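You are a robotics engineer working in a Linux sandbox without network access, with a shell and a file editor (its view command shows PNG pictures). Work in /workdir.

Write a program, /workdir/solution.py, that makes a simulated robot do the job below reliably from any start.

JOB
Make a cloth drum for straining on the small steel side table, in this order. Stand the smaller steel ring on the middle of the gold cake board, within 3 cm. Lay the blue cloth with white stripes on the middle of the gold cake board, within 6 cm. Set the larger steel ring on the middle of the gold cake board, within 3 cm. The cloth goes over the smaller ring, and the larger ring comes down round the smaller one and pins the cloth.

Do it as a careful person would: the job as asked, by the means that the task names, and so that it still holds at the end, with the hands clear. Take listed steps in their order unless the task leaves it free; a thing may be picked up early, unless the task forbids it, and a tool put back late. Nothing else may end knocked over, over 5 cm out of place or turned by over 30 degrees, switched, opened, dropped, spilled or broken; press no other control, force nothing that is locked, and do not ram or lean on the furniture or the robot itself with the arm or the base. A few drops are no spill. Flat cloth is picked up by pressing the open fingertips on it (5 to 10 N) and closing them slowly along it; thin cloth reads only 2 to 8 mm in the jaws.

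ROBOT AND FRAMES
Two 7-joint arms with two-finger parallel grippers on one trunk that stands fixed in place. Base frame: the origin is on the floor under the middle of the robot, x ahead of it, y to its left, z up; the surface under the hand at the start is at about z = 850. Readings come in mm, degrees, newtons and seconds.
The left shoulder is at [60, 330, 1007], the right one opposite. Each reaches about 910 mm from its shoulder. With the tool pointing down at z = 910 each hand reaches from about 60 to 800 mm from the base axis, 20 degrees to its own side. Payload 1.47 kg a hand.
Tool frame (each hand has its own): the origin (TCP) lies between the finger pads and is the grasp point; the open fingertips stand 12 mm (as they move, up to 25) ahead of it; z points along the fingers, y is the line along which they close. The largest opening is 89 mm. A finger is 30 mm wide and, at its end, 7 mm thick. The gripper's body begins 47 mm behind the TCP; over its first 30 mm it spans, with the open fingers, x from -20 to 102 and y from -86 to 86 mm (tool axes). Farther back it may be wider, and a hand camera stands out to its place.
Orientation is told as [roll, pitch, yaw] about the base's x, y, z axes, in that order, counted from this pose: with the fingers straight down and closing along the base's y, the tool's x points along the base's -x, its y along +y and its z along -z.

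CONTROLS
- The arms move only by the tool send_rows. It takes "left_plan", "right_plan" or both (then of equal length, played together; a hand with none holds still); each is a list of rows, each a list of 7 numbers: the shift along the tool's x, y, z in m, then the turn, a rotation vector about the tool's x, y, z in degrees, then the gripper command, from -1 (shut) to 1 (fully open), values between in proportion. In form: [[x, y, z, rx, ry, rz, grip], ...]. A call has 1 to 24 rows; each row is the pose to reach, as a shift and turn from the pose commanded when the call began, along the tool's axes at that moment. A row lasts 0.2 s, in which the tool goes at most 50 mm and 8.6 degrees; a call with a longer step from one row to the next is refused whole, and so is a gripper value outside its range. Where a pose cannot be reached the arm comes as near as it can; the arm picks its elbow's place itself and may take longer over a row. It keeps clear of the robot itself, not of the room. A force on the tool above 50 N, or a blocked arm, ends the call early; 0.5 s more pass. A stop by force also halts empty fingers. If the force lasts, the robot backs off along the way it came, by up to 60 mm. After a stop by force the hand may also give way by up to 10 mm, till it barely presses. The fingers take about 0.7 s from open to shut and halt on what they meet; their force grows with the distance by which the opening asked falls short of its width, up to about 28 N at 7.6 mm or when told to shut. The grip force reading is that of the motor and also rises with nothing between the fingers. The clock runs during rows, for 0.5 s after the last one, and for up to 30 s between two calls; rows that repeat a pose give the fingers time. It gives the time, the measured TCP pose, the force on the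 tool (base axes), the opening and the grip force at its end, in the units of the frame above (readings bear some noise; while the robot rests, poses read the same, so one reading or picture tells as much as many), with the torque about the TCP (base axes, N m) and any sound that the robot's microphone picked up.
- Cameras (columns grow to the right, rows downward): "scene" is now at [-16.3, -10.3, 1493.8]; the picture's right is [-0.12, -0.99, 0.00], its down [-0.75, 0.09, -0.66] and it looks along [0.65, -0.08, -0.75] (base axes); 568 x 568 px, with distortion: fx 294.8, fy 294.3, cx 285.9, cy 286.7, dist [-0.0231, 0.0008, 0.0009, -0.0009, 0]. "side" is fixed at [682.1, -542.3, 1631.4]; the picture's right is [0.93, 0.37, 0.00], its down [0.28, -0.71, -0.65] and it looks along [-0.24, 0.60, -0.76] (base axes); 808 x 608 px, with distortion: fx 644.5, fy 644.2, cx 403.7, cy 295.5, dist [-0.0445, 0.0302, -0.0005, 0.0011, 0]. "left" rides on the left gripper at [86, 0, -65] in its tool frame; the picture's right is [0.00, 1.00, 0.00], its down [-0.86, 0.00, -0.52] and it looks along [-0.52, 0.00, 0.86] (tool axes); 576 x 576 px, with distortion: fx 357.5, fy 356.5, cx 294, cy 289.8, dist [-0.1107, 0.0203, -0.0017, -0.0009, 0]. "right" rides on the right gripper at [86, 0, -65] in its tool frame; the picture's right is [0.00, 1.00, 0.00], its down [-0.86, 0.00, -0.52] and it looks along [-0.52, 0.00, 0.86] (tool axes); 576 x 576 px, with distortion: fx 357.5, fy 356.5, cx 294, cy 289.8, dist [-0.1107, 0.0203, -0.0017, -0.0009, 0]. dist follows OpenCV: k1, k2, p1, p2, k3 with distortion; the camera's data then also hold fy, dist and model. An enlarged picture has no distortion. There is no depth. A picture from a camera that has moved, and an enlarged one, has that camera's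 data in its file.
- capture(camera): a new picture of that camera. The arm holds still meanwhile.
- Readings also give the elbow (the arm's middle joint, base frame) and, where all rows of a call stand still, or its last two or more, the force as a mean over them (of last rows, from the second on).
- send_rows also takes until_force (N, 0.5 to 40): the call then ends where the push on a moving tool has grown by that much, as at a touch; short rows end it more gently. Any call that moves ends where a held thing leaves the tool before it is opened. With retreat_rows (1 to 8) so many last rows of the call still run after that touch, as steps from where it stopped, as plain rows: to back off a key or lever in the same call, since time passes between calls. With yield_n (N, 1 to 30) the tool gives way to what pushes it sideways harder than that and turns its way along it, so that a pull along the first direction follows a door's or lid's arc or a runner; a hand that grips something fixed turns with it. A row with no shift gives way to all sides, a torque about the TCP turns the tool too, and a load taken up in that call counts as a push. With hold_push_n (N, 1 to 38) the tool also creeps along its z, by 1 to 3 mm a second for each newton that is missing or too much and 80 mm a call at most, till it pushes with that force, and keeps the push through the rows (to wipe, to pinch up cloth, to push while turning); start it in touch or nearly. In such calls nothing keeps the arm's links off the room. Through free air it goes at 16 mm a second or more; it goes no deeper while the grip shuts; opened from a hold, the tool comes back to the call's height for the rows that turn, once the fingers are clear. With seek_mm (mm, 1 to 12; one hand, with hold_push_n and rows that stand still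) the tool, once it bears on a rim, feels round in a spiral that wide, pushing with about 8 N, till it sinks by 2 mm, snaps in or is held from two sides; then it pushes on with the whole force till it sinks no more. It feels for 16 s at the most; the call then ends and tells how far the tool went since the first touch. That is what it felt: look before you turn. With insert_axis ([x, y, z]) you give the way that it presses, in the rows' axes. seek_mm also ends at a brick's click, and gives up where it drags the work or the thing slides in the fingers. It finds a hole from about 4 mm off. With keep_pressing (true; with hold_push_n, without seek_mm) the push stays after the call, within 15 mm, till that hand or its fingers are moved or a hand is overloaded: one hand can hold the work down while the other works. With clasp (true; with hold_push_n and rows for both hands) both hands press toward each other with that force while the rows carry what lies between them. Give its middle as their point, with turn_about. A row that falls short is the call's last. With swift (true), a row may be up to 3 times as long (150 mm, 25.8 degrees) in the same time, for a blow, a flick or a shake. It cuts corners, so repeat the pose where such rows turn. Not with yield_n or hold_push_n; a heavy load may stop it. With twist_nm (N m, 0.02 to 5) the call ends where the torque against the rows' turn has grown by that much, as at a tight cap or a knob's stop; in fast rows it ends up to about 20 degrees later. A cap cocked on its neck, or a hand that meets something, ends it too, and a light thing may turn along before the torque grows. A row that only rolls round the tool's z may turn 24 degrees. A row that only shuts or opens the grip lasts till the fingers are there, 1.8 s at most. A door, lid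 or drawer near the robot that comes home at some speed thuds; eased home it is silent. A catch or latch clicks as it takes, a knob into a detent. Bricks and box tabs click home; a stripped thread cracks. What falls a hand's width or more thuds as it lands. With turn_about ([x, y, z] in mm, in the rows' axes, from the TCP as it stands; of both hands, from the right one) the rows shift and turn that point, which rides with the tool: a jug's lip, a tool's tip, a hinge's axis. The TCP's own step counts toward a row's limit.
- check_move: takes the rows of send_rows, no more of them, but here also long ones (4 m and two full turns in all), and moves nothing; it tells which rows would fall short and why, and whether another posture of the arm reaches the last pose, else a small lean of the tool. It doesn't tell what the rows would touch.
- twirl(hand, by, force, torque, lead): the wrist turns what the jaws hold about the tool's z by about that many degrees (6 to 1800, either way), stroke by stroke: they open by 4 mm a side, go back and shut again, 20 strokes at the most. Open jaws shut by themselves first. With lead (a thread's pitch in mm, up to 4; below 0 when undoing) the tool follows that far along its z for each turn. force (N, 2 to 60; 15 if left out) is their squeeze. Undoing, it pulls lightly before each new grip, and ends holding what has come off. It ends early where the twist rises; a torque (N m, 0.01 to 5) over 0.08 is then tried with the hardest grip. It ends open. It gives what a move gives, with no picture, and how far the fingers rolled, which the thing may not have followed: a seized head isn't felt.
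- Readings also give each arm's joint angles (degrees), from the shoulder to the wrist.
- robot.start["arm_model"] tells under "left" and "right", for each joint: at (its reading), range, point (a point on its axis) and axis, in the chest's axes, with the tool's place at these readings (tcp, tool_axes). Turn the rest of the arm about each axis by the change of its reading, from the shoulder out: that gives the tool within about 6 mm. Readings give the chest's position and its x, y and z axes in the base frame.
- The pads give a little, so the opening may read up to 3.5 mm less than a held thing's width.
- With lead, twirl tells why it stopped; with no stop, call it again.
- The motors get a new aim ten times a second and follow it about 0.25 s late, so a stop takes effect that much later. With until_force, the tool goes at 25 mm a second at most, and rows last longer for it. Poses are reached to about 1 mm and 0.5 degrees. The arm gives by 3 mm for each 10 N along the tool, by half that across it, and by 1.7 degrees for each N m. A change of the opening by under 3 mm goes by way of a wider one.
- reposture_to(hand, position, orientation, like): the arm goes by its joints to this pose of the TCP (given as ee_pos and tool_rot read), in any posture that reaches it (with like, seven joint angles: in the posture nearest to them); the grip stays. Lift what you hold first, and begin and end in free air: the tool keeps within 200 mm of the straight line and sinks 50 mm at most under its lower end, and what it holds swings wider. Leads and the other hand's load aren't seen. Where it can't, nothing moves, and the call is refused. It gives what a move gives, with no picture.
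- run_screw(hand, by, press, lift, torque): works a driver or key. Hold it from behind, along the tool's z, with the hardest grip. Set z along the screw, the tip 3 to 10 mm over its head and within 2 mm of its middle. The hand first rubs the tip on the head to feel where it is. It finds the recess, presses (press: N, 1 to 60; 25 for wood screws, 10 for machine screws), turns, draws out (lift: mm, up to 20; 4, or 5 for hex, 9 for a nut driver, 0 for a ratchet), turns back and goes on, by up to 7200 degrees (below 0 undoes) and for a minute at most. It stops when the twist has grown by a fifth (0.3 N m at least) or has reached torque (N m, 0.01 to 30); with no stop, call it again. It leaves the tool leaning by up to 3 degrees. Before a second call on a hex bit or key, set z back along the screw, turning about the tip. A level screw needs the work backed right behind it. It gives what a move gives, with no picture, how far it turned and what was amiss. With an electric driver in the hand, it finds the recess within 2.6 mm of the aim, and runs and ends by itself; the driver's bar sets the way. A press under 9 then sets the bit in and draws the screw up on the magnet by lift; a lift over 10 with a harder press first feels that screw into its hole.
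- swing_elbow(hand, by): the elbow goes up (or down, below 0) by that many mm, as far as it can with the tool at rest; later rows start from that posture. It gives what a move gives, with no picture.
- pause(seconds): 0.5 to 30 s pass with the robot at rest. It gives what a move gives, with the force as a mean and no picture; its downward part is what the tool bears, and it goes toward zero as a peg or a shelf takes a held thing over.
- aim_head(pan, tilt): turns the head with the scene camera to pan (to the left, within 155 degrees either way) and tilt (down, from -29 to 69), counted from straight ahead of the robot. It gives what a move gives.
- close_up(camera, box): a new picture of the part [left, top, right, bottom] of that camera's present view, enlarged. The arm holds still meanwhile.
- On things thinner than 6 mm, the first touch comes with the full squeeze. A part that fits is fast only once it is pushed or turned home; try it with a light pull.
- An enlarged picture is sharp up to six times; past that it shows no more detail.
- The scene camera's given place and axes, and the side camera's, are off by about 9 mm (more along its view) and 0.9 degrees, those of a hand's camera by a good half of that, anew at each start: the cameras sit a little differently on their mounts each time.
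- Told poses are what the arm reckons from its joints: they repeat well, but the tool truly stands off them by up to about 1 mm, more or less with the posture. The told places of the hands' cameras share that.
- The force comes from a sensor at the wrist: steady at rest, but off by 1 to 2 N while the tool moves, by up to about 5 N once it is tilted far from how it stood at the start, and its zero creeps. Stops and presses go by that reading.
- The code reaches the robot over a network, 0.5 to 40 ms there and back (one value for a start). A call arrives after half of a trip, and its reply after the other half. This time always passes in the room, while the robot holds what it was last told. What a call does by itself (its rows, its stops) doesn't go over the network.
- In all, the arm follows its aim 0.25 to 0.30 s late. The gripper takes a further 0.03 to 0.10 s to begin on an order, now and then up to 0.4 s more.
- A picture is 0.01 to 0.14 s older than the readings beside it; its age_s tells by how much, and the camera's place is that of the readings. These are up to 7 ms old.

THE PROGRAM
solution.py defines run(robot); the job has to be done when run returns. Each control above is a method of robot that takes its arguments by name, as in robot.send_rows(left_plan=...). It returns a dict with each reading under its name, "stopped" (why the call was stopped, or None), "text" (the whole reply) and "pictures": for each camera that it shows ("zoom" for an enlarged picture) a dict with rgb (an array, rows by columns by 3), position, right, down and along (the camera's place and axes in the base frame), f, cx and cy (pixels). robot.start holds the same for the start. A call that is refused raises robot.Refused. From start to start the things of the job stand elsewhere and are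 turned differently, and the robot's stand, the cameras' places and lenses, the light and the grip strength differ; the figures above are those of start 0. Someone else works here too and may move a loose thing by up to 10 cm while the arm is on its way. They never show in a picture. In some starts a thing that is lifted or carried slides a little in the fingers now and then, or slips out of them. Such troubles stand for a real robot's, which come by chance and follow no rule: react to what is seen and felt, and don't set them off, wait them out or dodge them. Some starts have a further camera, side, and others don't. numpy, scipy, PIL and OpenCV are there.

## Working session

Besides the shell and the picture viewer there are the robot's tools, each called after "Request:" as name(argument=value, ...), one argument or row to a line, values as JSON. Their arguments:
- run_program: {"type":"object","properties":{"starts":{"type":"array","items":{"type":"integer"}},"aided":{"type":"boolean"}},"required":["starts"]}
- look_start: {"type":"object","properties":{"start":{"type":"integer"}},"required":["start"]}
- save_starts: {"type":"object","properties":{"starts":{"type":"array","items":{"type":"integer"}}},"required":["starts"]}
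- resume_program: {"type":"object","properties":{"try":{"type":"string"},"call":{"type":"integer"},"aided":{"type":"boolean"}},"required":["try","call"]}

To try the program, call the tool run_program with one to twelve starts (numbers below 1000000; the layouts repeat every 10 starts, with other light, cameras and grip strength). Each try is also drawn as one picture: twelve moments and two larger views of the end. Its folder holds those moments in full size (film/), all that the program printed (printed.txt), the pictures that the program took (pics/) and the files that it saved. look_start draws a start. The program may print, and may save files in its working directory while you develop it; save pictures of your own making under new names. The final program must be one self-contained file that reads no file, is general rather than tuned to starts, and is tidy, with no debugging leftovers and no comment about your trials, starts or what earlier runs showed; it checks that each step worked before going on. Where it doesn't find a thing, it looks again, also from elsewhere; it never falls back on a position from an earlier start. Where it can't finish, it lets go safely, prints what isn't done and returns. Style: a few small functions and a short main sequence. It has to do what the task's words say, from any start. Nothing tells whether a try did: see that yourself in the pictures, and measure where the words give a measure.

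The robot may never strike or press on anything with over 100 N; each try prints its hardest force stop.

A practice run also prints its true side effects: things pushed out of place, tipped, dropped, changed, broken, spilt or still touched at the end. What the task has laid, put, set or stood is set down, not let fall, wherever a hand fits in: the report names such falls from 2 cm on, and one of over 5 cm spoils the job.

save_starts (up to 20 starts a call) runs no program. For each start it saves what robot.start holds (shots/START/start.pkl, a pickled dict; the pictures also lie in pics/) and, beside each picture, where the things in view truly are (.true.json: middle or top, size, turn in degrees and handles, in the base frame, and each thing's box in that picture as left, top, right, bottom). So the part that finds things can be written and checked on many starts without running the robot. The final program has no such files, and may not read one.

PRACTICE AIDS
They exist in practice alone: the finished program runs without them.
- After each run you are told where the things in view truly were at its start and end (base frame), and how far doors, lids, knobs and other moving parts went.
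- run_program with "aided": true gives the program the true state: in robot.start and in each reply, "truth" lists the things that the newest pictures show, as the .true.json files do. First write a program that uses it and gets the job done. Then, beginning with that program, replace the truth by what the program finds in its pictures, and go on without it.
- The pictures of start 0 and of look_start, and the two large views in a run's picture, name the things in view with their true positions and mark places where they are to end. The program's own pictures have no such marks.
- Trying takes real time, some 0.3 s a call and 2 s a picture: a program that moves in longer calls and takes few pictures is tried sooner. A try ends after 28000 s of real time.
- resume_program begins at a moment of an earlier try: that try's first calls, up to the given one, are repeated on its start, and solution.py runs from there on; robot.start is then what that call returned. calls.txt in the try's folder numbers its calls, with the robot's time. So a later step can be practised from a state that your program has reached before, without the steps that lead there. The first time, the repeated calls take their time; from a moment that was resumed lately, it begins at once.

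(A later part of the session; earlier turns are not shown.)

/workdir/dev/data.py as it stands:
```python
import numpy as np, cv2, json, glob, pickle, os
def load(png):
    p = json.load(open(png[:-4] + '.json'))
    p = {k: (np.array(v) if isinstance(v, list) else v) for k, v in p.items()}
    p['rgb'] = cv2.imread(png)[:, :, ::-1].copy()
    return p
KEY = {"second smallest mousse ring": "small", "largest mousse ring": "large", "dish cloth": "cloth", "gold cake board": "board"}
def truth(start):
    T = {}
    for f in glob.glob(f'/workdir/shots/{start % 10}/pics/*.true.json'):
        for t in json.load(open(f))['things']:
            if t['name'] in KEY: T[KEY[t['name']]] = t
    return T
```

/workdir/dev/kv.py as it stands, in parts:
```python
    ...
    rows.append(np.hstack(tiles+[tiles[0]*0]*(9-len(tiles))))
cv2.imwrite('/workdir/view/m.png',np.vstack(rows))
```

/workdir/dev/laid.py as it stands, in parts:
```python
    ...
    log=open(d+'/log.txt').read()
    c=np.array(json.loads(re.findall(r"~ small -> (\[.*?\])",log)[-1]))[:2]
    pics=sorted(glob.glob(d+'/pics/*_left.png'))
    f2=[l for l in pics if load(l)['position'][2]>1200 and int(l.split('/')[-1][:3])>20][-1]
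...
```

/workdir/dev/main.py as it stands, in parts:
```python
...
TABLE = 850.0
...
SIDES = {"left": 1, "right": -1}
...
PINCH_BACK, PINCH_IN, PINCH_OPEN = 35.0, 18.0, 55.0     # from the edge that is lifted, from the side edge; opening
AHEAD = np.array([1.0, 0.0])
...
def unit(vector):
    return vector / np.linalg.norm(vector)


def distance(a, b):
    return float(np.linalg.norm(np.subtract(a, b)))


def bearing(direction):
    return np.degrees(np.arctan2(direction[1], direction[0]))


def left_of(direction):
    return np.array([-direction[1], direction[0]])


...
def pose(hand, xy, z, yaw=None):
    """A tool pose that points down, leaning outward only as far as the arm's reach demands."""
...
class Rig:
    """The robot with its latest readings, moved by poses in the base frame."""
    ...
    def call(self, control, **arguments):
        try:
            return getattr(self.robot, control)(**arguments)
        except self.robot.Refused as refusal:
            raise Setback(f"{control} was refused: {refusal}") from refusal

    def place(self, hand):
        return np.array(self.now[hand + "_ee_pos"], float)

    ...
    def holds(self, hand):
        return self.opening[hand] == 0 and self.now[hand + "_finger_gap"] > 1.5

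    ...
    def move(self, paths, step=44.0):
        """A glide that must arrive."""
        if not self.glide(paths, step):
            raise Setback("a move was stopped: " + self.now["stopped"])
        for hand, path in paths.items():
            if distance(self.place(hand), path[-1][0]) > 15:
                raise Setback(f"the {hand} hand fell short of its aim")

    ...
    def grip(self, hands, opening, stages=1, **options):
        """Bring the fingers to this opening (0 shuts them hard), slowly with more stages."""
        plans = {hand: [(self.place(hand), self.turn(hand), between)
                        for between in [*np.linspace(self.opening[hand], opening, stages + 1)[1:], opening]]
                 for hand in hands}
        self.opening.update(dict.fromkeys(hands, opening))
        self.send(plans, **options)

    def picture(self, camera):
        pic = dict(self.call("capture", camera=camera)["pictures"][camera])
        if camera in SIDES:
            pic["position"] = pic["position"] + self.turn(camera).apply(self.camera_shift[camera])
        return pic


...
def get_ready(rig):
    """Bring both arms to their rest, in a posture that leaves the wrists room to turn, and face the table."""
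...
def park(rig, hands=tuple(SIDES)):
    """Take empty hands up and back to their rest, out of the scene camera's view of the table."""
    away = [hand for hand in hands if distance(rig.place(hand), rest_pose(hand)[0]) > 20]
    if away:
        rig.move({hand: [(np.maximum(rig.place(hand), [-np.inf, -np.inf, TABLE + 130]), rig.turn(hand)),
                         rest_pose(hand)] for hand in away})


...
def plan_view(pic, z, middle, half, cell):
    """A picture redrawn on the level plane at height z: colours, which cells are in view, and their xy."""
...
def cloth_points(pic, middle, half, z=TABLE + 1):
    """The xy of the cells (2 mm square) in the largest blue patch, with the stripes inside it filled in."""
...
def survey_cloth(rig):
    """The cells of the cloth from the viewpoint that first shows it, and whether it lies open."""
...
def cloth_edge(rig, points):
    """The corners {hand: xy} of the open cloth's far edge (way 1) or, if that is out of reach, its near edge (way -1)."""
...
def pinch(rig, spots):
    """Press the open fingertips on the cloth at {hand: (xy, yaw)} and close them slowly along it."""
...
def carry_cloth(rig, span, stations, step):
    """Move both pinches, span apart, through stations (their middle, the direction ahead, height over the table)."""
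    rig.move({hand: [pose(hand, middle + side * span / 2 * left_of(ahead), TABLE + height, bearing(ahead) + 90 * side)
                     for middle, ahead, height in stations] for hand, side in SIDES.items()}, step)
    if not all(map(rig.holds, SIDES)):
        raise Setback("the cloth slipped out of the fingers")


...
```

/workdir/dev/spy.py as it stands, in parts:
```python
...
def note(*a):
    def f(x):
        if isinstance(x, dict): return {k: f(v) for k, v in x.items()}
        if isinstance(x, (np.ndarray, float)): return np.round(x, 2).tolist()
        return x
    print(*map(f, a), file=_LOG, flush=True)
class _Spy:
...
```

Request:
run_program(
  starts=[50,51,52,53,54,55,56,57,58,59],
  aided=true,
)

```text
start 50: the program ran to its end; ended at 160 s after 79 calls; force stops 0; side effects: none; picture: runs/016_start50/film.png
truly, at the start (base frame, mm): second smallest mousse ring middle [680.0, 130.0, 875.0], turned -90.0 degrees; gold cake board face top [465.0, 131.0, 853.0], turned 16.0 degrees; dish cloth middle [451.0, -176.0, 851.0], its own corners [[290.0, -23.0, 851.0], [298.0, -326.0, 851.0], [602.0, -323.0, 851.0], [594.0, -21.0, 851.0]], 100% lying open; largest mousse ring middle [757.0, -65.0, 875.0], turned 106.0 degrees; gold cake board middle [465.0, 131.0, 851.0], turned 16.0 degrees
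truly, at the end (base frame, mm): second smallest mousse ring middle [466.0, 132.0, 878.0], turned -96.0 degrees; gold cake board face top [465.0, 131.0, 853.0], turned 16.0 degrees; dish cloth middle [453.0, 132.0, 869.0], its own corners [[353.0, 283.0, 851.0], [345.0, -1.0, 853.0], [575.0, 6.0, 851.0], [570.0, 260.0, 851.0]], 65% lying open; largest mousse ring middle [465.0, 133.0, 880.0], turned 135.0 degrees; griddle dial middle [257.0, 631.0, 817.0], turned to 0.0 degrees (shut 0.0, open 260.0); gold cake board middle [465.0, 131.0, 851.0], turned 16.0 degrees
truly, parts that move: griddle dial turns from 0 (shut) to 260 (open) degrees: 0 at the start, 0 to 0 on the way, 0 at the end

start 51: the program ran to its end; ended at 156 s after 79 calls; force stops 0; side effects: none; picture: runs/016_start51/film.png
truly, at the start (base frame, mm): second smallest mousse ring middle [723.0, 57.0, 875.0], turned 99.0 degrees; gold cake board face top [462.0, 90.0, 853.0], turned -158.0 degrees; dish cloth middle [501.0, -226.0, 851.0], its own corners [[340.0, -73.0, 851.0], [348.0, -376.0, 851.0], [652.0, -373.0, 851.0], [644.0, -71.0, 851.0]], 100% lying open; largest mousse ring middle [860.0, -157.0, 875.0], turned -144.0 degrees; gold cake board middle [462.0, 90.0, 851.0], turned -158.0 degrees
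truly, at the end (base frame, mm): second smallest mousse ring middle [463.0, 91.0, 878.0], turned 87.0 degrees; gold cake board face top [462.0, 90.0, 853.0], turned -158.0 degrees; dish cloth middle [457.0, 93.0, 868.0], its own corners [[384.0, 240.0, 851.0], [373.0, -43.0, 851.0], [557.0, -44.0, 851.0], [575.0, 222.0, 851.0]], 60% lying open; largest mousse ring middle [462.0, 94.0, 880.0], turned -105.0 degrees; griddle dial middle [307.0, 581.0, 817.0], turned to 0.0 degrees (shut 0.0, open 260.0)
truly, parts that move: griddle dial turns from 0 (shut) to 260 (open) degrees: 0 at the start, 0 to 0 on the way, 0 at the end

start 52: the program ran to its end; ended at 151 s after 79 calls; force stops 0; side effects: none; picture: runs/016_start52/film.png
truly, at the start (base frame, mm): second smallest mousse ring middle [623.0, 127.0, 875.0], turned -73.0 degrees; gold cake board face top [375.0, 125.0, 853.0], turned 175.0 degrees; dish cloth middle [451.0, -176.0, 851.0], its own corners [[290.0, -23.0, 851.0], [298.0, -326.0, 851.0], [602.0, -323.0, 851.0], [594.0, -21.0, 851.0]], 100% lying open; largest mousse ring middle [795.0, -180.0, 875.0], turned -171.0 degrees; gold cake board middle [375.0, 125.0, 851.0], turned 175.0 degrees
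truly, at the end (base frame, mm): second smallest mousse ring middle [375.0, 125.0, 878.0], turned -85.0 degrees; gold cake board face top [375.0, 125.0, 853.0], turned 175.0 degrees; dish cloth middle [382.0, 137.0, 869.0], its own corners [[251.0, 269.0, 851.0], [246.0, 44.0, 851.0], [470.0, -9.0, 851.0], [466.0, 275.0, 851.0]], 61% lying open; largest mousse ring middle [375.0, 129.0, 881.0], turned -129.0 degrees; griddle dial middle [257.0, 631.0, 817.0], turned to 0.0 degrees (shut 0.0, open 260.0); gold cake board middle [375.0, 125.0, 851.0], turned 175.0 degrees
truly, parts that move: griddle dial turns from 0 (shut) to 260 (open) degrees: 0 at the start, 0 to 0 on the way, 0 at the end

start 53: the program ran to its end; ended at 778 s after 440 calls; force stops 0; side effects: dish cloth on the floor; picture: runs/016_start53/film.png
truly, at the start (base frame, mm): second smallest mousse ring middle [686.0, 78.0, 875.0], turned -74.0 degrees; gold cake board face top [406.0, 144.0, 853.0], turned 74.0 degrees; dish cloth middle [451.0, -176.0, 851.0], its own corners [[290.0, -23.0, 851.0], [298.0, -326.0, 851.0], [602.0, -323.0, 851.0], [594.0, -21.0, 851.0]], 100% lying open; largest mousse ring middle [748.0, -232.0, 875.0], turned -140.0 degrees; griddle dial middle [256.0, 632.0, 817.0], turned to 0.0 degrees (shut 0.0, open 260.0)
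truly, at the end (base frame, mm): second smallest mousse ring middle [407.0, 145.0, 878.0], turned -81.0 degrees; gold cake board face top [406.0, 144.0, 853.0], turned 74.0 degrees; dish cloth middle [219.0, -384.0, 20.0], its own corners [[231.0, -283.0, 3.0], [103.0, -382.0, 1.0], [148.0, -424.0, 2.0], [300.0, -317.0, 1.0]], 22% lying open; largest mousse ring middle [748.0, -232.0, 875.0], turned -140.0 degrees; griddle dial middle [256.0, 632.0, 817.0], turned to 0.0 degrees (shut 0.0, open 260.0); gold cake board middle [406.0, 144.0, 851.0], turned 74.0 degrees
truly, parts that move: griddle dial turns from 0 (shut) to 260 (open) degrees: 0 at the start, 0 to 0 on the way, 0 at the end
cover_small_ring: the cloth does not lie evenly over the small ring
open_out_cloth: the cloth is still folded
open_out_cloth: no second corner of the folded cloth shows
open_out_cloth: no second corner of the folded cloth shows
open_out_cloth: no second corner of the folded cloth shows
open_out_cloth: no second corner of the folded cloth shows
open_out_cloth: no second corner of the folded cloth shows
open_out_cloth: the fingertips did not reach the cloth
open_out_cloth: the cloth was not found
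cover_small_ring: the cloth was not found
open_out_cloth: the cloth was not found
open_out_cloth: the cloth was not found
open_out_cloth: the cloth was not found
open_out_cloth: the cloth was not found
open_out_cloth: the cloth was not found
open_out_cloth: the cloth was not found
open_out_cloth: the cloth was not found
open_out_cloth: the cloth was not found
cover_small_ring: the cloth was not found
open_out_cloth: the cloth was not found
open_out_cloth: the cloth was not found
open_out_cloth: the cloth was not found
open_out_cloth: the cloth was not found
open_out_cloth: the cloth was not found
open_out_cloth: the cloth was not found
open_out_cloth: the cloth was not found
open_out_cloth: the cloth was not found
cover_small_ring: the cloth was not found
The drum is not finished: the cloth was not found

start 54: the program ran to its end; ended at 154 s after 79 calls; force stops 0; side effects: none; picture: runs/016_start54/film.png
truly, at the start (base frame, mm): second smallest mousse ring middle [675.0, 108.0, 875.0], turned -110.0 degrees; gold cake board face top [362.0, 134.0, 853.0], turned -91.0 degrees; dish cloth middle [451.0, -176.0, 851.0], its own corners [[290.0, -23.0, 851.0], [298.0, -326.0, 851.0], [602.0, -323.0, 851.0], [594.0, -21.0, 851.0]], 100% lying open; largest mousse ring middle [773.0, -104.0, 875.0], turned 31.0 degrees; gold cake board middle [362.0, 134.0, 851.0], turned -91.0 degrees
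truly, at the end (base frame, mm): second smallest mousse ring middle [366.0, 135.0, 878.0], turned -123.0 degrees; gold cake board face top [362.0, 134.0, 853.0], turned -91.0 degrees; dish cloth middle [375.0, 144.0, 868.0], its own corners [[237.0, 272.0, 851.0], [245.0, 27.0, 851.0], [467.0, -3.0, 851.0], [481.0, 278.0, 851.0]], 65% lying open; largest mousse ring middle [368.0, 137.0, 880.0], turned 69.0 degrees; griddle dial middle [257.0, 631.0, 817.0], turned to 0.0 degrees (shut 0.0, open 260.0); gold cake board middle [362.0, 134.0, 851.0], turned -91.0 degrees
truly, parts that move: griddle dial turns from 0 (shut) to 260 (open) degrees: 0 at the start, 0 to 0 on the way, 0 at the end

start 55: the program ran to its end; ended at 165 s after 86 calls; force stops 0; side effects: none; picture: runs/016_start55/film.png
truly, at the start (base frame, mm): second smallest mousse ring middle [585.0, 65.0, 875.0], turned 179.0 degrees; gold cake board face top [348.0, 130.0, 853.0], turned -95.0 degrees; dish cloth middle [401.0, -176.0, 851.0], its own corners [[240.0, -23.0, 851.0], [248.0, -326.0, 851.0], [552.0, -323.0, 851.0], [544.0, -21.0, 851.0]], 100% lying open; largest mousse ring middle [816.0, -219.0, 875.0], turned -131.0 degrees; gold cake board middle [348.0, 130.0, 851.0], turned -95.0 degrees
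truly, at the end (base frame, mm): second smallest mousse ring middle [349.0, 129.0, 878.0], turned 167.0 degrees; gold cake board face top [348.0, 130.0, 853.0], turned -95.0 degrees; dish cloth middle [356.0, 140.0, 869.0], its own corners [[232.0, 280.0, 851.0], [225.0, 30.0, 851.0], [440.0, -5.0, 851.0], [426.0, 274.0, 851.0]], 61% lying open; largest mousse ring middle [348.0, 132.0, 881.0], turned -88.0 degrees; griddle dial middle [206.0, 632.0, 817.0], turned to 0.0 degrees (shut 0.0, open 260.0); gold cake board middle [348.0, 130.0, 851.0], turned -95.0 degrees
truly, parts that move: griddle dial turns from 0 (shut) to 260 (open) degrees: 0 at the start, 0 to 0 on the way, 0 at the end
set_large_ring: a finger came down on the large ring

start 56: the program ran to its end; ended at 175 s after 92 calls; force stops 0; side effects: none; picture: runs/016_start56/film.png
truly, at the start (base frame, mm): second smallest mousse ring middle [629.0, 114.0, 875.0], turned 88.0 degrees; gold cake board face top [389.0, 145.0, 853.0], turned -146.0 degrees; dish cloth middle [451.0, -176.0, 851.0], its own corners [[290.0, -23.0, 851.0], [298.0, -326.0, 851.0], [602.0, -323.0, 851.0], [594.0, -21.0, 851.0]], 100% lying open; largest mousse ring middle [853.0, -77.0, 875.0], turned 153.0 degrees; gold cake board middle [389.0, 145.0, 851.0], turned -146.0 degrees
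truly, at the end (base frame, mm): second smallest mousse ring middle [392.0, 143.0, 878.0], turned 88.0 degrees; gold cake board face top [389.0, 145.0, 853.0], turned -146.0 degrees; dish cloth middle [396.0, 145.0, 868.0], its own corners [[264.0, 275.0, 851.0], [266.0, 30.0, 851.0], [493.0, 6.0, 851.0], [492.0, 286.0, 851.0]], 63% lying open; largest mousse ring middle [394.0, 144.0, 881.0], turned -169.0 degrees; griddle dial middle [257.0, 631.0, 817.0], turned to 0.0 degrees (shut 0.0, open 260.0); gold cake board middle [389.0, 145.0, 851.0], turned -146.0 degrees
truly, parts that move: griddle dial turns from 0 (shut) to 260 (open) degrees: 0 at the start, 0 to 0 on the way, 0 at the end
stand_small_ring: a finger came down on the small ring

start 57: the program ran to its end; ended at 158 s after 80 calls; force stops 0; side effects: none; picture: runs/016_start57/film.png
truly, at the start (base frame, mm): second smallest mousse ring middle [749.0, 80.0, 875.0], turned -53.0 degrees; gold cake board face top [480.0, 80.0, 853.0], turned -90.0 degrees; dish cloth middle [501.0, -226.0, 851.0], its own corners [[340.0, -73.0, 851.0], [348.0, -376.0, 851.0], [652.0, -373.0, 851.0], [644.0, -71.0, 851.0]], 100% lying open; largest mousse ring middle [864.0, -226.0, 875.0], turned 166.0 degrees; gold cake board middle [480.0, 80.0, 851.0], turned -90.0 degrees
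truly, at the end (base frame, mm): second smallest mousse ring middle [480.0, 80.0, 878.0], turned -64.0 degrees; gold cake board face top [480.0, 80.0, 853.0], turned -90.0 degrees; dish cloth middle [478.0, 82.0, 868.0], its own corners [[364.0, 228.0, 851.0], [370.0, -56.0, 852.0], [591.0, -50.0, 851.0], [595.0, 215.0, 851.0]], 66% lying open; largest mousse ring middle [480.0, 83.0, 880.0], turned -156.0 degrees; griddle dial middle [307.0, 581.0, 817.0], turned to 0.0 degrees (shut 0.0, open 260.0)
truly, parts that move: griddle dial turns from 0 (shut) to 260 (open) degrees: 0 at the start, 0 to 0 on the way, 0 at the end

start 58: the program ran to its end; ended at 1308 s after 538 calls; force stops 0; side effects: none; picture: runs/016_start58/film.png
truly, at the start (base frame, mm): second smallest mousse ring middle [675.0, 11.0, 875.0], turned 93.0 degrees; gold cake board face top [472.0, 135.0, 853.0], turned 100.0 degrees; dish cloth middle [451.0, -176.0, 851.0], its own corners [[290.0, -23.0, 851.0], [298.0, -326.0, 851.0], [602.0, -323.0, 851.0], [594.0, -21.0, 851.0]], 100% lying open; largest mousse ring middle [843.0, -216.0, 875.0], turned -101.0 degrees; gold cake board middle [472.0, 135.0, 851.0], turned 100.0 degrees
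truly, at the end (base frame, mm): second smallest mousse ring middle [473.0, 134.0, 878.0], turned 91.0 degrees; gold cake board face top [472.0, 135.0, 853.0], turned 100.0 degrees; dish cloth middle [413.0, -254.0, 866.0], its own corners [[321.0, -152.0, 869.0], [355.0, -288.0, 863.0], [328.0, -257.0, 858.0], [494.0, -205.0, 855.0]], 31% lying open; largest mousse ring middle [843.0, -216.0, 875.0], turned -101.0 degrees; griddle dial middle [257.0, 631.0, 817.0], turned to 0.0 degrees (shut 0.0, open 260.0); gold cake board middle [472.0, 135.0, 851.0], turned 100.0 degrees
truly, parts that move: griddle dial turns from 0 (shut) to 260 (open) degrees: 0 at the start, 0 to 0 on the way, 0 at the end
cover_small_ring: the cloth does not lie evenly over the small ring
open_out_cloth: the cloth is still folded
open_out_cloth: the left hand fell short of its aim
open_out_cloth: the cloth is still folded
open_out_cloth: the cloth is still folded
open_out_cloth: no second corner of the folded cloth shows
open_out_cloth: the cloth is still folded
open_out_cloth: no second corner of the folded cloth shows
open_out_cloth: no second corner of the folded cloth shows
cover_small_ring: no second corner of the folded cloth shows
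open_out_cloth: no second corner of the folded cloth shows
open_out_cloth: a pinch missed the cloth
open_out_cloth: a pinch missed the cloth
open_out_cloth: a pinch missed the cloth
open_out_cloth: a pinch missed the cloth
open_out_cloth: a pinch missed the cloth
open_out_cloth: a pinch missed the cloth
open_out_cloth: a pinch missed the cloth
cover_small_ring: a pinch missed the cloth
open_out_cloth: the cloth slipped out of the fingers
open_out_cloth: the cloth is still folded
open_out_cloth: the cloth is still folded
open_out_cloth: no second corner of the folded cloth shows
open_out_cloth: no second corner of the folded cloth shows
open_out_cloth: no second corner of the folded cloth shows
open_out_cloth: no second corner of the folded cloth shows
open_out_cloth: no second corner of the folded cloth shows
cover_small_ring: no second corner of the folded cloth shows
The drum is not finished: no second corner of the folded cloth shows

start 59: the program ran to its end; ended at 162 s after 79 calls; force stops 0; side effects: none; picture: runs/016_start59/film.png
truly, at the start (base frame, mm): second smallest mousse ring middle [623.0, 67.0, 875.0], turned -7.0 degrees; gold cake board face top [408.0, 121.0, 853.0], turned -90.0 degrees; dish cloth middle [401.0, -176.0, 851.0], its own corners [[240.0, -23.0, 851.0], [248.0, -326.0, 851.0], [552.0, -323.0, 851.0], [544.0, -21.0, 851.0]], 100% lying open; largest mousse ring middle [820.0, 28.0, 875.0], turned -96.0 degrees; gold cake board middle [408.0, 121.0, 851.0], turned -90.0 degrees
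truly, at the end (base frame, mm): second smallest mousse ring middle [412.0, 121.0, 878.0], turned -13.0 degrees; gold cake board face top [408.0, 121.0, 853.0], turned -90.0 degrees; dish cloth middle [423.0, 130.0, 868.0], its own corners [[291.0, 262.0, 851.0], [293.0, 12.0, 851.0], [514.0, -16.0, 851.0], [521.0, 269.0, 851.0]], 65% lying open; largest mousse ring middle [412.0, 122.0, 881.0], turned -108.0 degrees; griddle dial middle [207.0, 631.0, 817.0], turned to 0.0 degrees (shut 0.0, open 260.0); gold cake board middle [408.0, 121.0, 851.0], turned -90.0 degrees
truly, parts that move: griddle dial turns from 0 (shut) to 260 (open) degrees: 0 at the start, 0 to 0 on the way, 0 at the end
```

```bash
cd /workdir/dev && for s in 50 51 52 53 54 55 56 57 58 59; do echo -n "$s "; grep -m1 "^laid" ../runs/016_start$s/log.txt; done; for s in 53 58; do echo == $s; awk '/^corners/{f=1} f{print} /^laid/{exit}' ../runs/016_start$s/log.txt | cut -c1-230; ls ../runs/016_start$s/pics | head -40 | tr '\n' ' '; done
```

```text
50 laid [-6.33, -11.87] 0.99 59872
51 laid [0.44, -7.94] 0.96 58608
52 laid [5.66, -2.98] 0.97 57448
53 laid [2.13, -11.42] 0.93 53296
54 laid [5.8, -4.98] 0.97 58672
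55 laid [7.72, -1.73] 0.96 57752
56 laid [-2.35, -7.75] 0.97 60544
57 laid [3.36, -11.4] 0.96 63292
58 laid [9.92, -2.69] 0.95 58308
59 laid [9.51, -3.48] 0.96 58680
== 53
corners 1 {'left': [606.0, -30.0], 'right': [610.0, -324.0]} {'left': [594.0, -36.0], 'right': [602.0, -320.0]}
#47 t=78.5 send_rows  L[595.7, -40.9, 989.4] g54.8 Fz-0.3 R[599.7, -313.8, 989.2] g54.8 Fz0.3 
#48 t=80.3 send_rows  L[559.4, -54.4, 940.5] g54.8 Fz-0.1 R[566.8, -303.7, 940.5] g54.8 Fz0.1 
#49 t=83.7 send_rows {'until_force': 4} L[559.6, -55.6, 887.9] g54.8 Fz0.0 R[566.3, -302.7, 888.1] g54.8 Fz0.0 
#50 t=86.2 send_rows {'until_force': 4} L[560.5, -56.0, 873.7] g54.8 Fz1.0 STOP stopped in row 10 (left hand): the force on the tool changed by as much as was asked; the commanded pose now l
#51 t=88.7 send_rows {'until_force': 4} R[566.8, -302.6, 873.9] g54.8 Fz1.2 STOP stopped in row 10 (right hand): the force on the tool changed by as much as was asked; the commanded pose now 
#52 t=96.8 send_rows {'hold_push_n': 7} L[561.7, -57.0, 876.6] g6.4 Fz6.8 R[567.8, -302.3, 876.5] g8.0 Fz8.1 
      ~ cloth -> [468.0, -177.0, 852.0] 0.88 [[311.0, -26.0, 851.0], [323.0, -328.0, 851.0], [579.0, -324.0, 851.0], [574.0, -24.0, 851.0]]
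pinch [6.4, 8.0]
#53 t=101.0 send_rows  L[400.1, -60.2, 1184.0] g2.4 Fz-0.7 R[399.0, -298.0, 1186.0] g8.4 Fz0.0 
      ~ cloth -> [400.0, -176.0, 1058.0] 0.1 [[409.0, -25.0, 902.0], [396.0, -326.0, 915.0], [399.0, -320.0, 1151.0], [408.0, -27.0, 1152.0]]
#54 t=105.2 send_rows  L[263.0, 265.3, 1189.6] g2.4 Fz-0.5 R[263.3, 27.9, 1189.0] g8.4 Fz-0.4 
      ~ cloth -> [262.0, 151.0, 1062.0] 0.1 [[270.0, 304.0, 909.0], [256.0, 3.0, 918.0], [264.0, 7.0, 1154.0], [270.0, 298.0, 1158.0]]
#55 t=110.6 send_rows  L[505.3, 266.3, 895.4] g2.4 Fz-0.2 R[503.7, 25.1, 893.3] g8.4 Fz0.0 
      ~ cloth -> [414.0, 151.0, 877.0] 0.74 [[268.0, 287.0, 851.0], [274.0, 20.0, 851.0], [506.0, 3.0, 859.0], [512.0, 299.0, 864.0]]
#56 t=111.6 send_rows  L[505.8, 265.4, 887.7] g2.4 Fz-0.4 R[506.1, 27.3, 888.0] g8.4 Fz0.1 
      ~ cloth -> [417.0, 151.0, 875.0] 0.73 [[269.0, 284.0, 851.0], [277.0, 21.0, 851.0], [508.0, 5.0, 853.0], [513.0, 298.0, 856.0]]
#57 t=113.2 send_rows  L[505.8, 265.5, 887.7] g40.4 Fz-0.4 R[506.1, 27.3, 888.0] g40.0 Fz-0.2 
#58 t=115.1 send_rows  L[505.7, 264.5, 980.3] g40.4 Fz-0.3 R[506.2, 27.5, 979.9] g40.4 Fz0.2 
#59 t=118.7 send_rows  R[310.5, -430.3, 1139.7] g40.4 Fz0.0 
#60 t=121.3 send_rows  L[407.0, 111.3, 1189.2] g40.4 Fz-0.4 
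laid [2.13, -11.42] 0.93 53296
000_left.json 000_left.png 000_right.json 000_right.png 000_scene.json 000_scene.png 000_side.json 000_side.png 006_scene.json 006_scene.png 007_zoom.json 007_zoom.png 009_left.json 009_left.png 012_left.json 012_left.png 014_left.json 014_left.png 020_right.json 020_right.png 022_scene.json 022_scene.png 023_zoom.json 023_zoom.png 024_scene.json 024_scene.png 025_zoom.json 025_zoom.png 027_left.json 027_left.png 030_scene.json 030_scene.png 031_zoom.json 031_zoom.png 033_left.json 033_left.png 047_left.json 047_left.png 048_left.json 048_left.png == 58
corners 1 {'left': [594.0, -40.0], 'right': [594.0, -324.0]} {'left': [594.0, -36.0], 'right': [604.0, -324.0]}
#47 t=72.7 send_rows  L[585.6, -48.6, 988.9] g54.7 Fz-0.2 R[583.9, -313.9, 989.8] g54.7 Fz0.0 
#48 t=74.2 send_rows  L[559.0, -55.9, 940.3] g54.7 Fz0.0 R[568.5, -307.0, 940.0] g54.7 Fz-0.2 
#49 t=77.5 send_rows {'until_force': 4} L[560.4, -55.3, 887.4] g54.7 Fz0.2 R[568.1, -307.0, 888.0] g54.7 Fz-0.3 
#50 t=79.9 send_rows {'until_force': 4} L[560.9, -55.6, 873.9] g54.7 Fz0.8 STOP stopped in row 10 (left hand): the force on the tool changed by as much as was asked; the commanded pose now l
#51 t=82.5 send_rows {'until_force': 4} R[568.7, -307.1, 873.6] g54.7 Fz0.6 STOP stopped in row 10 (right hand): the force on the tool changed by as much as was asked; the commanded pose now 
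#52 t=90.6 send_rows {'hold_push_n': 7} L[561.5, -56.4, 876.6] g8.1 Fz7.1 R[569.9, -306.5, 875.9] g3.2 Fz7.6 
      ~ cloth -> [469.0, -177.0, 852.0] 0.89 [[313.0, -24.0, 851.0], [324.0, -327.0, 851.0], [581.0, -323.0, 850.0], [572.0, -23.0, 851.0]]
pinch [8.1, 3.2]
#53 t=94.8 send_rows  L[400.4, -60.3, 1185.1] g8.1 Fz-0.1 R[398.7, -304.0, 1185.9] g3.2 Fz-0.1 
      ~ cloth -> [400.0, -177.0, 1061.0] 0.1 [[408.0, -25.0, 908.0], [392.0, -323.0, 917.0], [404.0, -320.0, 1153.0], [408.0, -27.0, 1153.0]]
#54 t=98.7 send_rows  L[329.3, 256.4, 1188.1] g8.1 Fz-0.2 R[328.9, 13.5, 1189.6] g3.2 Fz-1.4 
      ~ cloth -> [328.0, 139.0, 1064.0] 0.11 [[329.0, 292.0, 911.0], [323.0, -9.0, 921.0], [334.0, -3.0, 1156.0], [336.0, 289.0, 1155.0]]
#55 t=104.0 send_rows  L[571.7, 254.9, 895.0] g8.1 Fz0.0 R[570.8, 11.9, 893.7] g3.2 Fz-0.3 
      ~ cloth -> [481.0, 139.0, 876.0] 0.74 [[339.0, 281.0, 851.0], [347.0, -1.0, 851.0], [577.0, -4.0, 861.0], [578.0, 288.0, 862.0]]
#56 t=104.9 send_rows  L[571.3, 255.2, 888.0] g8.1 Fz0.0 R[571.5, 13.5, 888.6] g3.2 Fz-0.5 
      ~ cloth -> [483.0, 139.0, 874.0] 0.74 [[341.0, 278.0, 851.0], [348.0, 2.0, 851.0], [577.0, -3.0, 855.0], [577.0, 288.0, 855.0]]
#57 t=106.5 send_rows  L[572.2, 255.4, 888.1] g40.0 Fz-0.1 R[571.4, 13.5, 888.5] g40.5 Fz-0.3 
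#58 t=108.4 send_rows  L[571.5, 255.8, 980.0] g40.0 Fz-0.1 R[571.7, 13.8, 979.8] g40.5 Fz-0.5 
#59 t=112.1 send_rows  R[308.9, -429.6, 1140.8] g40.5 Fz-0.5 
#60 t=114.6 send_rows  L[473.1, 99.3, 1190.4] g40.0 Fz-0.1 
laid [9.92, -2.69] 0.95 58308
000_left.json 000_left.png 000_right.json 000_right.png 000_scene.json 000_scene.png 000_side.json 000_side.png 006_scene.json 006_scene.png 007_zoom.json 007_zoom.png 009_left.json 009_left.png 012_left.json 012_left.png 014_left.json 014_left.png 020_right.json 020_right.png 022_scene.json 022_scene.png 023_zoom.json 023_zoom.png 024_scene.json 024_scene.png 025_zoom.json 025_zoom.png 027_left.json 027_left.png 030_scene.json 030_scene.png 031_zoom.json 031_zoom.png 033_left.json 033_left.png 047_left.json 047_left.png 048_left.json 048_left.png 
```

```bash
cd /workdir/dev && cat > laid2.py <<'E'
import sys, glob, numpy as np, json, re, cv2
import main
from data import load
tiles=[]
for d in sys.argv[1:]:
    log=open(d+'/log.txt').read()
    head=log.split('\nlaid')[0]
    c=np.array(json.loads(re.findall(r"~ small -> (\[.*?\])",head)[-1]))[:2]
    n=int(re.findall(r"\n#(\d+) ",head)[-1])
    f2=glob.glob(d+f'/pics/{n+1:03d}_left.png')[0] if glob.glob(d+f'/pics/{n+1:03d}_left.png') else [l for l in sorted(glob.glob(d+'/pics/*_left.png')) if int(l.split('/')[-1][:3])>n][0]
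    pic=load(f2)
    col,seen,xy=main.plan_view(pic,851,c,190,1.3)
    im=np.ascontiguousarray(col[::-1,::-1,::-1].clip(0,255).astype(np.uint8)); k=im.shape[0]//2
    cv2.circle(im,(k,k),int(90/1.3),(0,255,0),1); cv2.putText(im,d.split('/')[-1],(2,14),0,0.5,(0,255,0))
    pts=main.cloth_points(pic,c,260)
    m=np.zeros_like(im); p=((c-pts)/1.3+k).astype(int); ok=((p>=0)&(p<im.shape[0])).all(1); m[p[ok,0],p[ok,1]]=255
    m=cv2.dilate(m,np.ones((2,2),np.uint8)); cv2.circle(m,(k,k),int(90/1.3),(0,160,0),1)
    tiles.append(np.vstack([im,m]))
while len(tiles)%5: tiles.append(tiles[0]*0)
cv2.imwrite('/workdir/view/m.png',np.vstack([np.hstack(tiles[i:i+5]) for i in range(0,len(tiles),5)]))
E
python laid2.py ../runs/016_start5?
```

```text
(no output)
```

View /workdir/view/m.png

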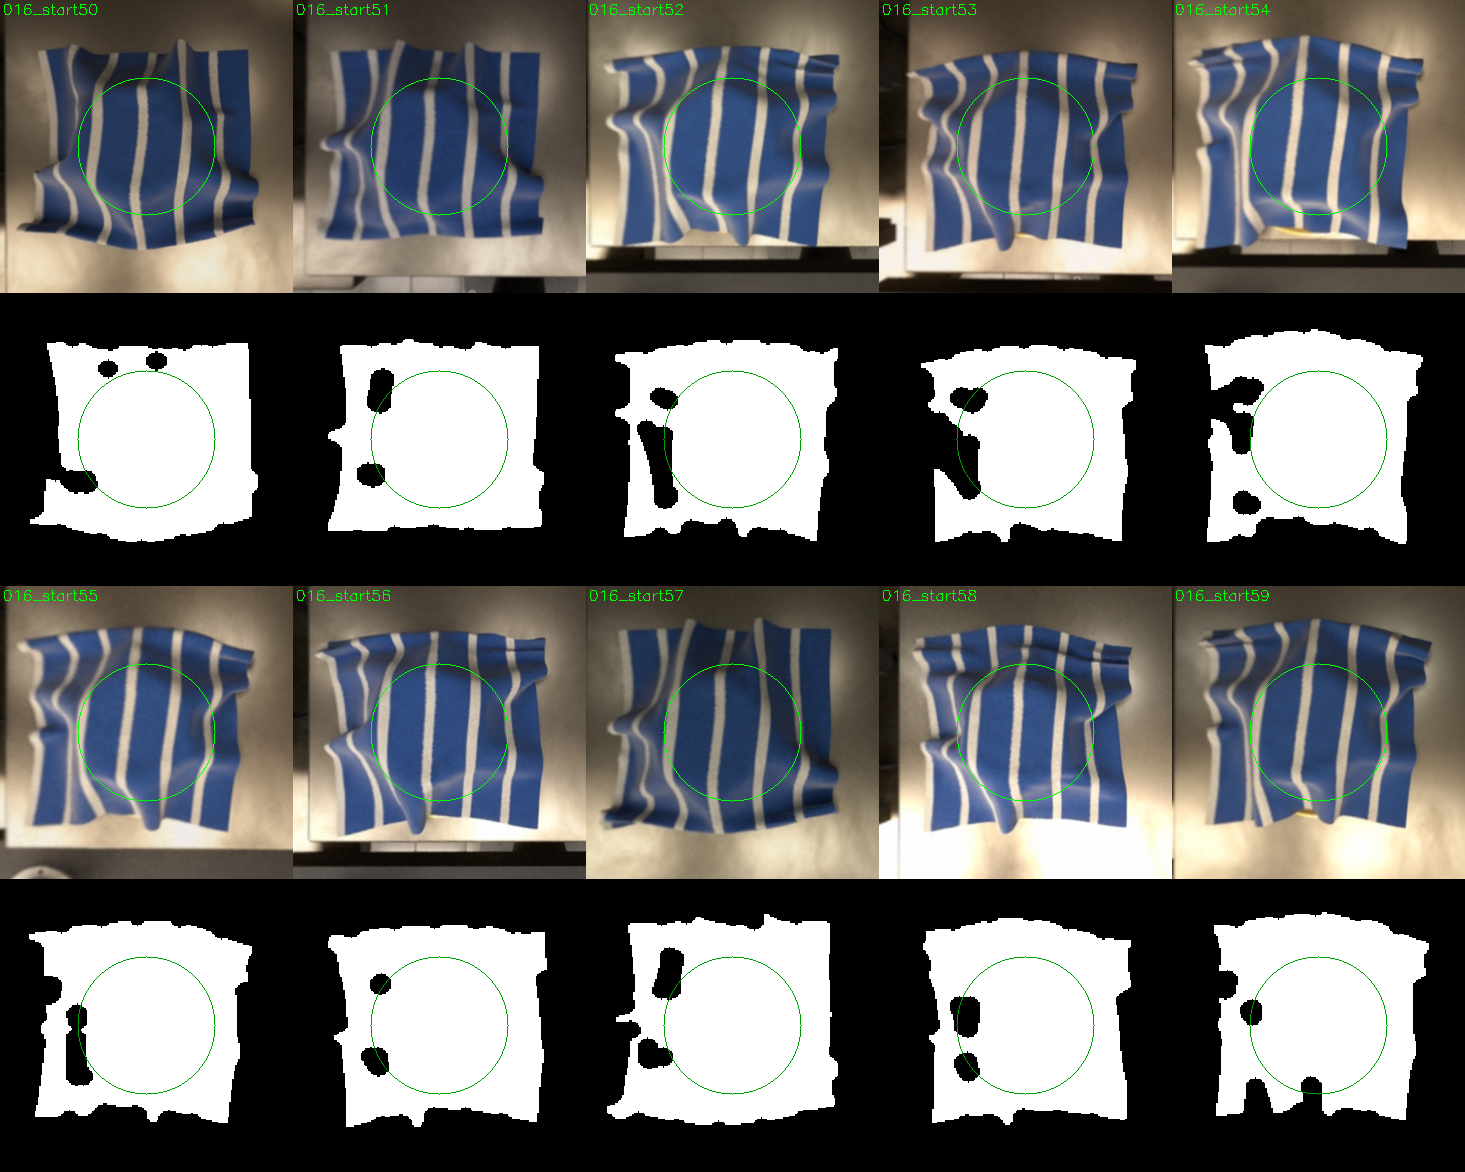

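```bash
cd /workdir/dev && cat x5.py; cat > x6.py <<'E'

def run(robot):
    spy = _Spy(robot); rig = Rig(spy)
    try:
        get_ready(rig)
        points = survey_cloth(rig)[0]
        home = points.mean(0)
        corners, way = cloth_edge(rig, points)
        ahead = -left_of(unit(corners["left"] - corners["right"]))
        spots = {hand: corners[hand] - way * PINCH_BACK * ahead - side * PINCH_IN * left_of(ahead) for hand, side in SIDES.items()}
        pinch(rig, {hand: (spots[hand], bearing(ahead) + 90 * side) for hand, side in SIDES.items()})
        span = distance(*spots.values()) - 10
        held = (rig.place("left")[:2] + rig.place("right")[:2]) / 2
        hang = np.array([min(held[0], 400.0), held[1]])
        carry_cloth(rig, span, [(held, ahead, 70), (0.4 * held + 0.6 * hang, AHEAD, 240), (hang, AHEAD, 340)], 25)
        keep = "left" if int(robot.start["left_ee_pos"][0] * 10) % 2 else "right"
        other = "right" if keep == "left" else "left"
        side = SIDES[keep]
        rig.grip([other], 30); park(rig, [other])
        d = unit(np.array([-1.0, side]))
        home = home + [0, 20]
        first, last = home - 150 * d, home + 165 * d
        yaw = 90 * side
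        for extra in (0, 45, 90, 135, 180, 225):
            y2 = 90 * side + side * extra
            rig.move({keep: [pose(keep, rig.place(keep)[:2], TABLE + 200, yaw), pose(keep, home, TABLE + 420, yaw), pose(keep, first, TABLE + 420, y2)]}, 30)
            yaw = y2
            rig.move({keep: [pose(keep, first + part * (last - first), TABLE + height, yaw) for part, height in ((0.2, 330), (0.65, 180), (1.0, 45))]}, 20)
            rig.picture("scene")
            c = spy.T["cloth"]
            note("KITE", keep, way, extra, c["lies_open"], (np.array(c["own_corners"]) - [*rig.place(keep)[:2], 850]).round().astype(int).tolist(), rig.holds(keep))
            rig.call("close_up", camera="scene", box=[170, 150, 520, 500])
    except Exception as e:
        note(_tb.format_exc()); print("EXC", repr(e)[:200])
E
cat main.py spy.py x6.py > ../solution.py
```

```text
def _run(robot):
    import pickle
    rig = Rig(robot)
    get_ready(rig)
    open_out_cloth(rig)
    corners, way = cloth_edge(rig, survey_cloth(rig)[0])
    ahead = -left_of(unit(corners["left"] - corners["right"]))
    spots = {hand: corners[hand] - way * PINCH_BACK * ahead - side * PINCH_IN * left_of(ahead) for hand, side in SIDES.items()}
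    pinch(rig, {hand: (spots[hand], bearing(ahead) + 90 * side) for hand, side in SIDES.items()})
    held = (spots["left"] + spots["right"]) / 2
    carry_cloth(rig, 244, [(held, ahead, 70), (np.array([min(held[0], 400), held[1]]), AHEAD, 300)], 25)
    hand = "left" if corners["left"][0] * 0 + robot.T["board"]["centre"][0] in (465, 480, 348) else "right"
    free = "left" if hand == "right" else "right"
    rig.grip([free], 30); park(rig, [free])
    first, last = rig.cloth_home + {"left": [[-170, -30], [140, 70]], "right": [[20, 200], [-50, -140]]}[hand]
    u = unit(last - first); D = distance(first, last)
    data = []
    for k in range(9):
        yaw = closing_yaw(hand, (first + last) / 2, u if k % 3 != 2 else left_of(u))
        path = [((0.0, 350), (0.5, 190), (0.9, 70)), ((0.25, 320), (0.7, 180), (1.0, 70)), ((0.0, 350), (0.5, 190), (0.9, 70))][k % 3]
        rig.move({hand: [pose(hand, rig.place(hand)[:2] - 100 * u, TABLE + 330, yaw), pose(hand, first, TABLE + 400, yaw)]}, 35)
        rig.move({hand: [pose(hand, first + part * (last - first), TABLE + h, yaw) for part, h in path]}, 22)
        mid = rig.place(hand)[:2] - 240 * u
        rig.move({free: [pose(free, mid - [0, 10 * SIDES[free]], TABLE + 270, 90 * SIDES[free])]})
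        pic = rig.picture(free)
        data.append(dict(k=k, hand=hand, tcp=rig.place(hand), mid=mid, pic=pic, truth=robot.T["cloth"]))
        pickle.dump(data, open("kites.pkl", "wb"))
        park(rig, [free])
```

Request:
run_program(
  starts=[0,1,2,3,5],
  aided=true,
)

```text
start 0: the program ran to its end; ended at 41 s after 19 calls; force stops 0; side effects: dish cloth is still touched; picture: runs/017_start0/film.png
truly, at the start (base frame, mm): second smallest mousse ring middle [680.0, 130.0, 875.0], turned -90.0 degrees; gold cake board face top [465.0, 131.0, 853.0], turned 16.0 degrees; dish cloth middle [451.0, -176.0, 851.0], its own corners [[290.0, -23.0, 851.0], [298.0, -326.0, 851.0], [602.0, -323.0, 851.0], [594.0, -21.0, 851.0]], 100% lying open; largest mousse ring middle [757.0, -65.0, 875.0], turned 106.0 degrees; gold cake board middle [465.0, 131.0, 851.0], turned 16.0 degrees
truly, at the end (base frame, mm): second smallest mousse ring middle [680.0, 130.0, 875.0], turned -90.0 degrees; gold cake board face top [465.0, 131.0, 853.0], turned 16.0 degrees; dish cloth middle [508.0, -258.0, 1100.0], its own corners [[541.0, -217.0, 1015.0], [565.0, -280.0, 926.0], [481.0, -293.0, 1021.0], [522.0, -219.0, 1235.0]], 13% lying open; largest mousse ring middle [757.0, -65.0, 875.0], turned 106.0 degrees
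truly, parts that move: griddle dial turns from 0 (shut) to 260 (open) degrees: 0 at the start, 0 to 0 on the way, 0 at the end
EXC Setback('the left hand fell short of its aim')

start 1: the program ran to its end; ended at 48 s after 19 calls; force stops 0; side effects: dish cloth is still touched; picture: runs/017_start1/film.png
truly, at the start (base frame, mm): second smallest mousse ring middle [723.0, 57.0, 875.0], turned 99.0 degrees; gold cake board face top [462.0, 90.0, 853.0], turned -158.0 degrees; dish cloth middle [501.0, -226.0, 851.0], its own corners [[340.0, -73.0, 851.0], [348.0, -376.0, 851.0], [652.0, -373.0, 851.0], [644.0, -71.0, 851.0]], 100% lying open; largest mousse ring middle [860.0, -157.0, 875.0], turned -144.0 degrees; gold cake board middle [462.0, 90.0, 851.0], turned -158.0 degrees
truly, at the end (base frame, mm): second smallest mousse ring middle [723.0, 57.0, 875.0], turned 99.0 degrees; gold cake board face top [462.0, 90.0, 853.0], turned -158.0 degrees; dish cloth middle [520.0, -263.0, 1087.0], its own corners [[520.0, -214.0, 1224.0], [520.0, -307.0, 1023.0], [525.0, -266.0, 898.0], [489.0, -192.0, 1014.0]], 10% lying open; largest mousse ring middle [860.0, -157.0, 875.0], turned -144.0 degrees
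truly, parts that move: griddle dial turns from 0 (shut) to 260 (open) degrees: 0 at the start, 0 to 0 on the way, 0 at the end
EXC Setback('the left hand fell short of its aim')

start 2: the program ran to its end; ended at 122 s after 48 calls; force stops 0; side effects: dish cloth is still touched; picture: runs/017_start2/film.png
truly, at the start (base frame, mm): second smallest mousse ring middle [623.0, 127.0, 875.0], turned -73.0 degrees; gold cake board face top [375.0, 125.0, 853.0], turned 175.0 degrees; dish cloth middle [451.0, -176.0, 851.0], its own corners [[290.0, -23.0, 851.0], [298.0, -326.0, 851.0], [602.0, -323.0, 851.0], [594.0, -21.0, 851.0]], 100% lying open; largest mousse ring middle [795.0, -180.0, 875.0], turned -171.0 degrees; griddle dial middle [257.0, 631.0, 817.0], turned to 0.0 degrees (shut 0.0, open 260.0); gold cake board middle [375.0, 125.0, 851.0], turned 175.0 degrees
truly, at the end (base frame, mm): second smallest mousse ring middle [623.0, 127.0, 875.0], turned -73.0 degrees; gold cake board face top [375.0, 125.0, 853.0], turned 175.0 degrees; dish cloth middle [422.0, -196.0, 860.0], its own corners [[581.0, -72.0, 851.0], [455.0, -108.0, 854.0], [374.0, -264.0, 863.0], [412.0, -155.0, 851.0]], 30% lying open; largest mousse ring middle [795.0, -180.0, 875.0], turned -171.0 degrees; griddle dial middle [257.0, 631.0, 817.0], turned to 0.0 degrees (shut 0.0, open 260.0); gold cake board middle [375.0, 125.0, 851.0], turned 175.0 degrees
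truly, parts that move: griddle dial turns from 0 (shut) to 260 (open) degrees: 0 at the start, 0 to 0 on the way, 0 at the end

start 3: the program ran to its end; ended at 116 s after 48 calls; force stops 0; side effects: dish cloth is still touched; picture: runs/017_start3/film.png
truly, at the start (base frame, mm): second smallest mousse ring middle [686.0, 78.0, 875.0], turned -74.0 degrees; gold cake board face top [406.0, 144.0, 853.0], turned 74.0 degrees; dish cloth middle [451.0, -176.0, 851.0], its own corners [[290.0, -23.0, 851.0], [298.0, -326.0, 851.0], [602.0, -323.0, 851.0], [594.0, -21.0, 851.0]], 100% lying open; largest mousse ring middle [748.0, -232.0, 875.0], turned -140.0 degrees; gold cake board middle [406.0, 144.0, 851.0], turned 74.0 degrees
truly, at the end (base frame, mm): second smallest mousse ring middle [686.0, 78.0, 875.0], turned -74.0 degrees; gold cake board face top [406.0, 144.0, 853.0], turned 74.0 degrees; dish cloth middle [422.0, -201.0, 862.0], its own corners [[549.0, -122.0, 854.0], [446.0, -196.0, 879.0], [351.0, -251.0, 864.0], [439.0, -188.0, 851.0]], 26% lying open; largest mousse ring middle [748.0, -232.0, 875.0], turned -140.0 degrees; griddle dial middle [257.0, 631.0, 817.0], turned to 0.0 degrees (shut 0.0, open 260.0); gold cake board middle [406.0, 144.0, 851.0], turned 74.0 degrees
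truly, parts that move: griddle dial turns from 0 (shut) to 260 (open) degrees: 0 at the start, 0 to 0 on the way, 0 at the end

start 5: the program ran to its end; ended at 113 s after 48 calls; force stops 0; side effects: dish cloth is still touched; picture: runs/017_start5/film.png
truly, at the start (base frame, mm): second smallest mousse ring middle [585.0, 65.0, 875.0], turned 179.0 degrees; gold cake board face top [348.0, 130.0, 853.0], turned -95.0 degrees; dish cloth middle [401.0, -176.0, 851.0], its own corners [[240.0, -23.0, 851.0], [248.0, -326.0, 851.0], [552.0, -323.0, 851.0], [544.0, -21.0, 851.0]], 100% lying open; largest mousse ring middle [816.0, -219.0, 875.0], turned -131.0 degrees; gold cake board middle [348.0, 130.0, 851.0], turned -95.0 degrees
truly, at the end (base frame, mm): second smallest mousse ring middle [585.0, 65.0, 875.0], turned 179.0 degrees; gold cake board face top [348.0, 130.0, 853.0], turned -95.0 degrees; dish cloth middle [349.0, -182.0, 860.0], its own corners [[457.0, -35.0, 859.0], [377.0, -95.0, 856.0], [290.0, -256.0, 869.0], [350.0, -196.0, 851.0]], 30% lying open; largest mousse ring middle [816.0, -219.0, 875.0], turned -131.0 degrees; griddle dial middle [207.0, 631.0, 817.0], turned to 0.0 degrees (shut 0.0, open 260.0); gold cake board middle [348.0, 130.0, 851.0], turned -95.0 degrees
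truly, parts that move: griddle dial turns from 0 (shut) to 260 (open) degrees: 0 at the start, 0 to 0 on the way, 0 at the end
```

```bash
cd /workdir/dev && grep -h KITE ../runs/017_*/log.txt; cat mont.py; ls ../runs/017_start0/pics | grep zoom.png
```

```text
KITE right 1 0 0.32 [[119, 139, 1], [194, 107, 1], [5, -19, 12], [133, 197, 21]] True
KITE right 1 45 0.33 [[118, 174, 2], [192, 100, 1], [-11, -18, 11], [147, 174, 25]] True
KITE right 1 90 0.37 [[195, 210, 3], [77, 94, 1], [-21, -6, 12], [156, 84, 1]] True
KITE right 1 135 0.37 [[249, 181, 3], [87, 164, 7], [-20, 12, 13], [115, 104, 2]] True
KITE right 1 180 0.37 [[224, 213, 2], [65, 177, 2], [-8, 22, 15], [79, 100, 1]] True
KITE right 1 225 0.3 [[227, 205, 1], [101, 170, 5], [20, 13, 13], [58, 122, 1]] True
KITE right 1 0 0.31 [[197, 126, 2], [161, 92, 2], [8, -20, 15], [144, 179, 9]] True
KITE right 1 45 0.33 [[135, 138, 1], [83, 117, 4], [-10, -19, 13], [196, 130, 1]] True
KITE right 1 90 0.28 [[144, 200, 2], [89, 154, 10], [-21, -8, 13], [166, 126, 1]] True
KITE right 1 135 0.29 [[177, 192, 4], [118, 167, 12], [-21, 10, 14], [166, 108, 1]] True
KITE right 1 180 0.32 [[226, 183, 4], [100, 171, 11], [-8, 22, 14], [144, 109, 1]] True
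KITE right 1 225 0.26 [[209, 150, 4], [106, 75, 29], [11, 21, 14], [99, 84, 1]] True
KITE right 1 0 0.33 [[234, 226, 2], [173, 104, 1], [10, -16, 11], [49, 142, 5]] True
KITE right 1 45 0.38 [[200, 146, 1], [130, 52, 1], [-7, -15, 7], [121, 208, 4]] True
KITE right 1 90 0.37 [[151, 134, 2], [110, 49, 1], [-17, -5, 5], [148, 195, 5]] True
KITE right 1 135 0.29 [[146, 199, 8], [90, 120, 4], [-16, 10, 5], [207, 116, 1]] True
KITE right 1 180 0.34 [[195, 227, 9], [105, 173, 3], [-11, 17, 13], [129, 57, 1]] True
KITE right 1 225 0.3 [[174, 241, 9], [94, 181, 6], [6, 20, 19], [66, 80, 1]] True
import sys, glob, cv2, numpy as np, os
# usage: mont.py out cols width files...
out, cols, w = sys.argv[1], int(sys.argv[2]), int(sys.argv[3])
ims = []
for f in sys.argv[4:]:
    im = cv2.imread(f); h = int(w * im.shape[0] / im.shape[1])
    im = cv2.resize(im, (w, h), interpolation=cv2.INTER_AREA)
    parts = f.split('/')
    run = [p for p in parts if '_start' in p]
    cv2.putText(im, (run[0] + ' ' if run else '') + os.path.basename(f)[:-4], (4, 16), 0, 0.5, (0, 255, 0), 1)
    ims.append(im)
H = max(i.shape[0] for i in ims)
ims = [np.pad(i, ((0, H - i.shape[0]), (0, 0), (0, 0))) for i in ims]
while len(ims) % cols: ims.append(np.zeros_like(ims[0]))
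cv2.imwrite(out, np.vstack([np.hstack(ims[i:i + cols]) for i in range(0, len(ims), cols)]))
007_zoom.png
```

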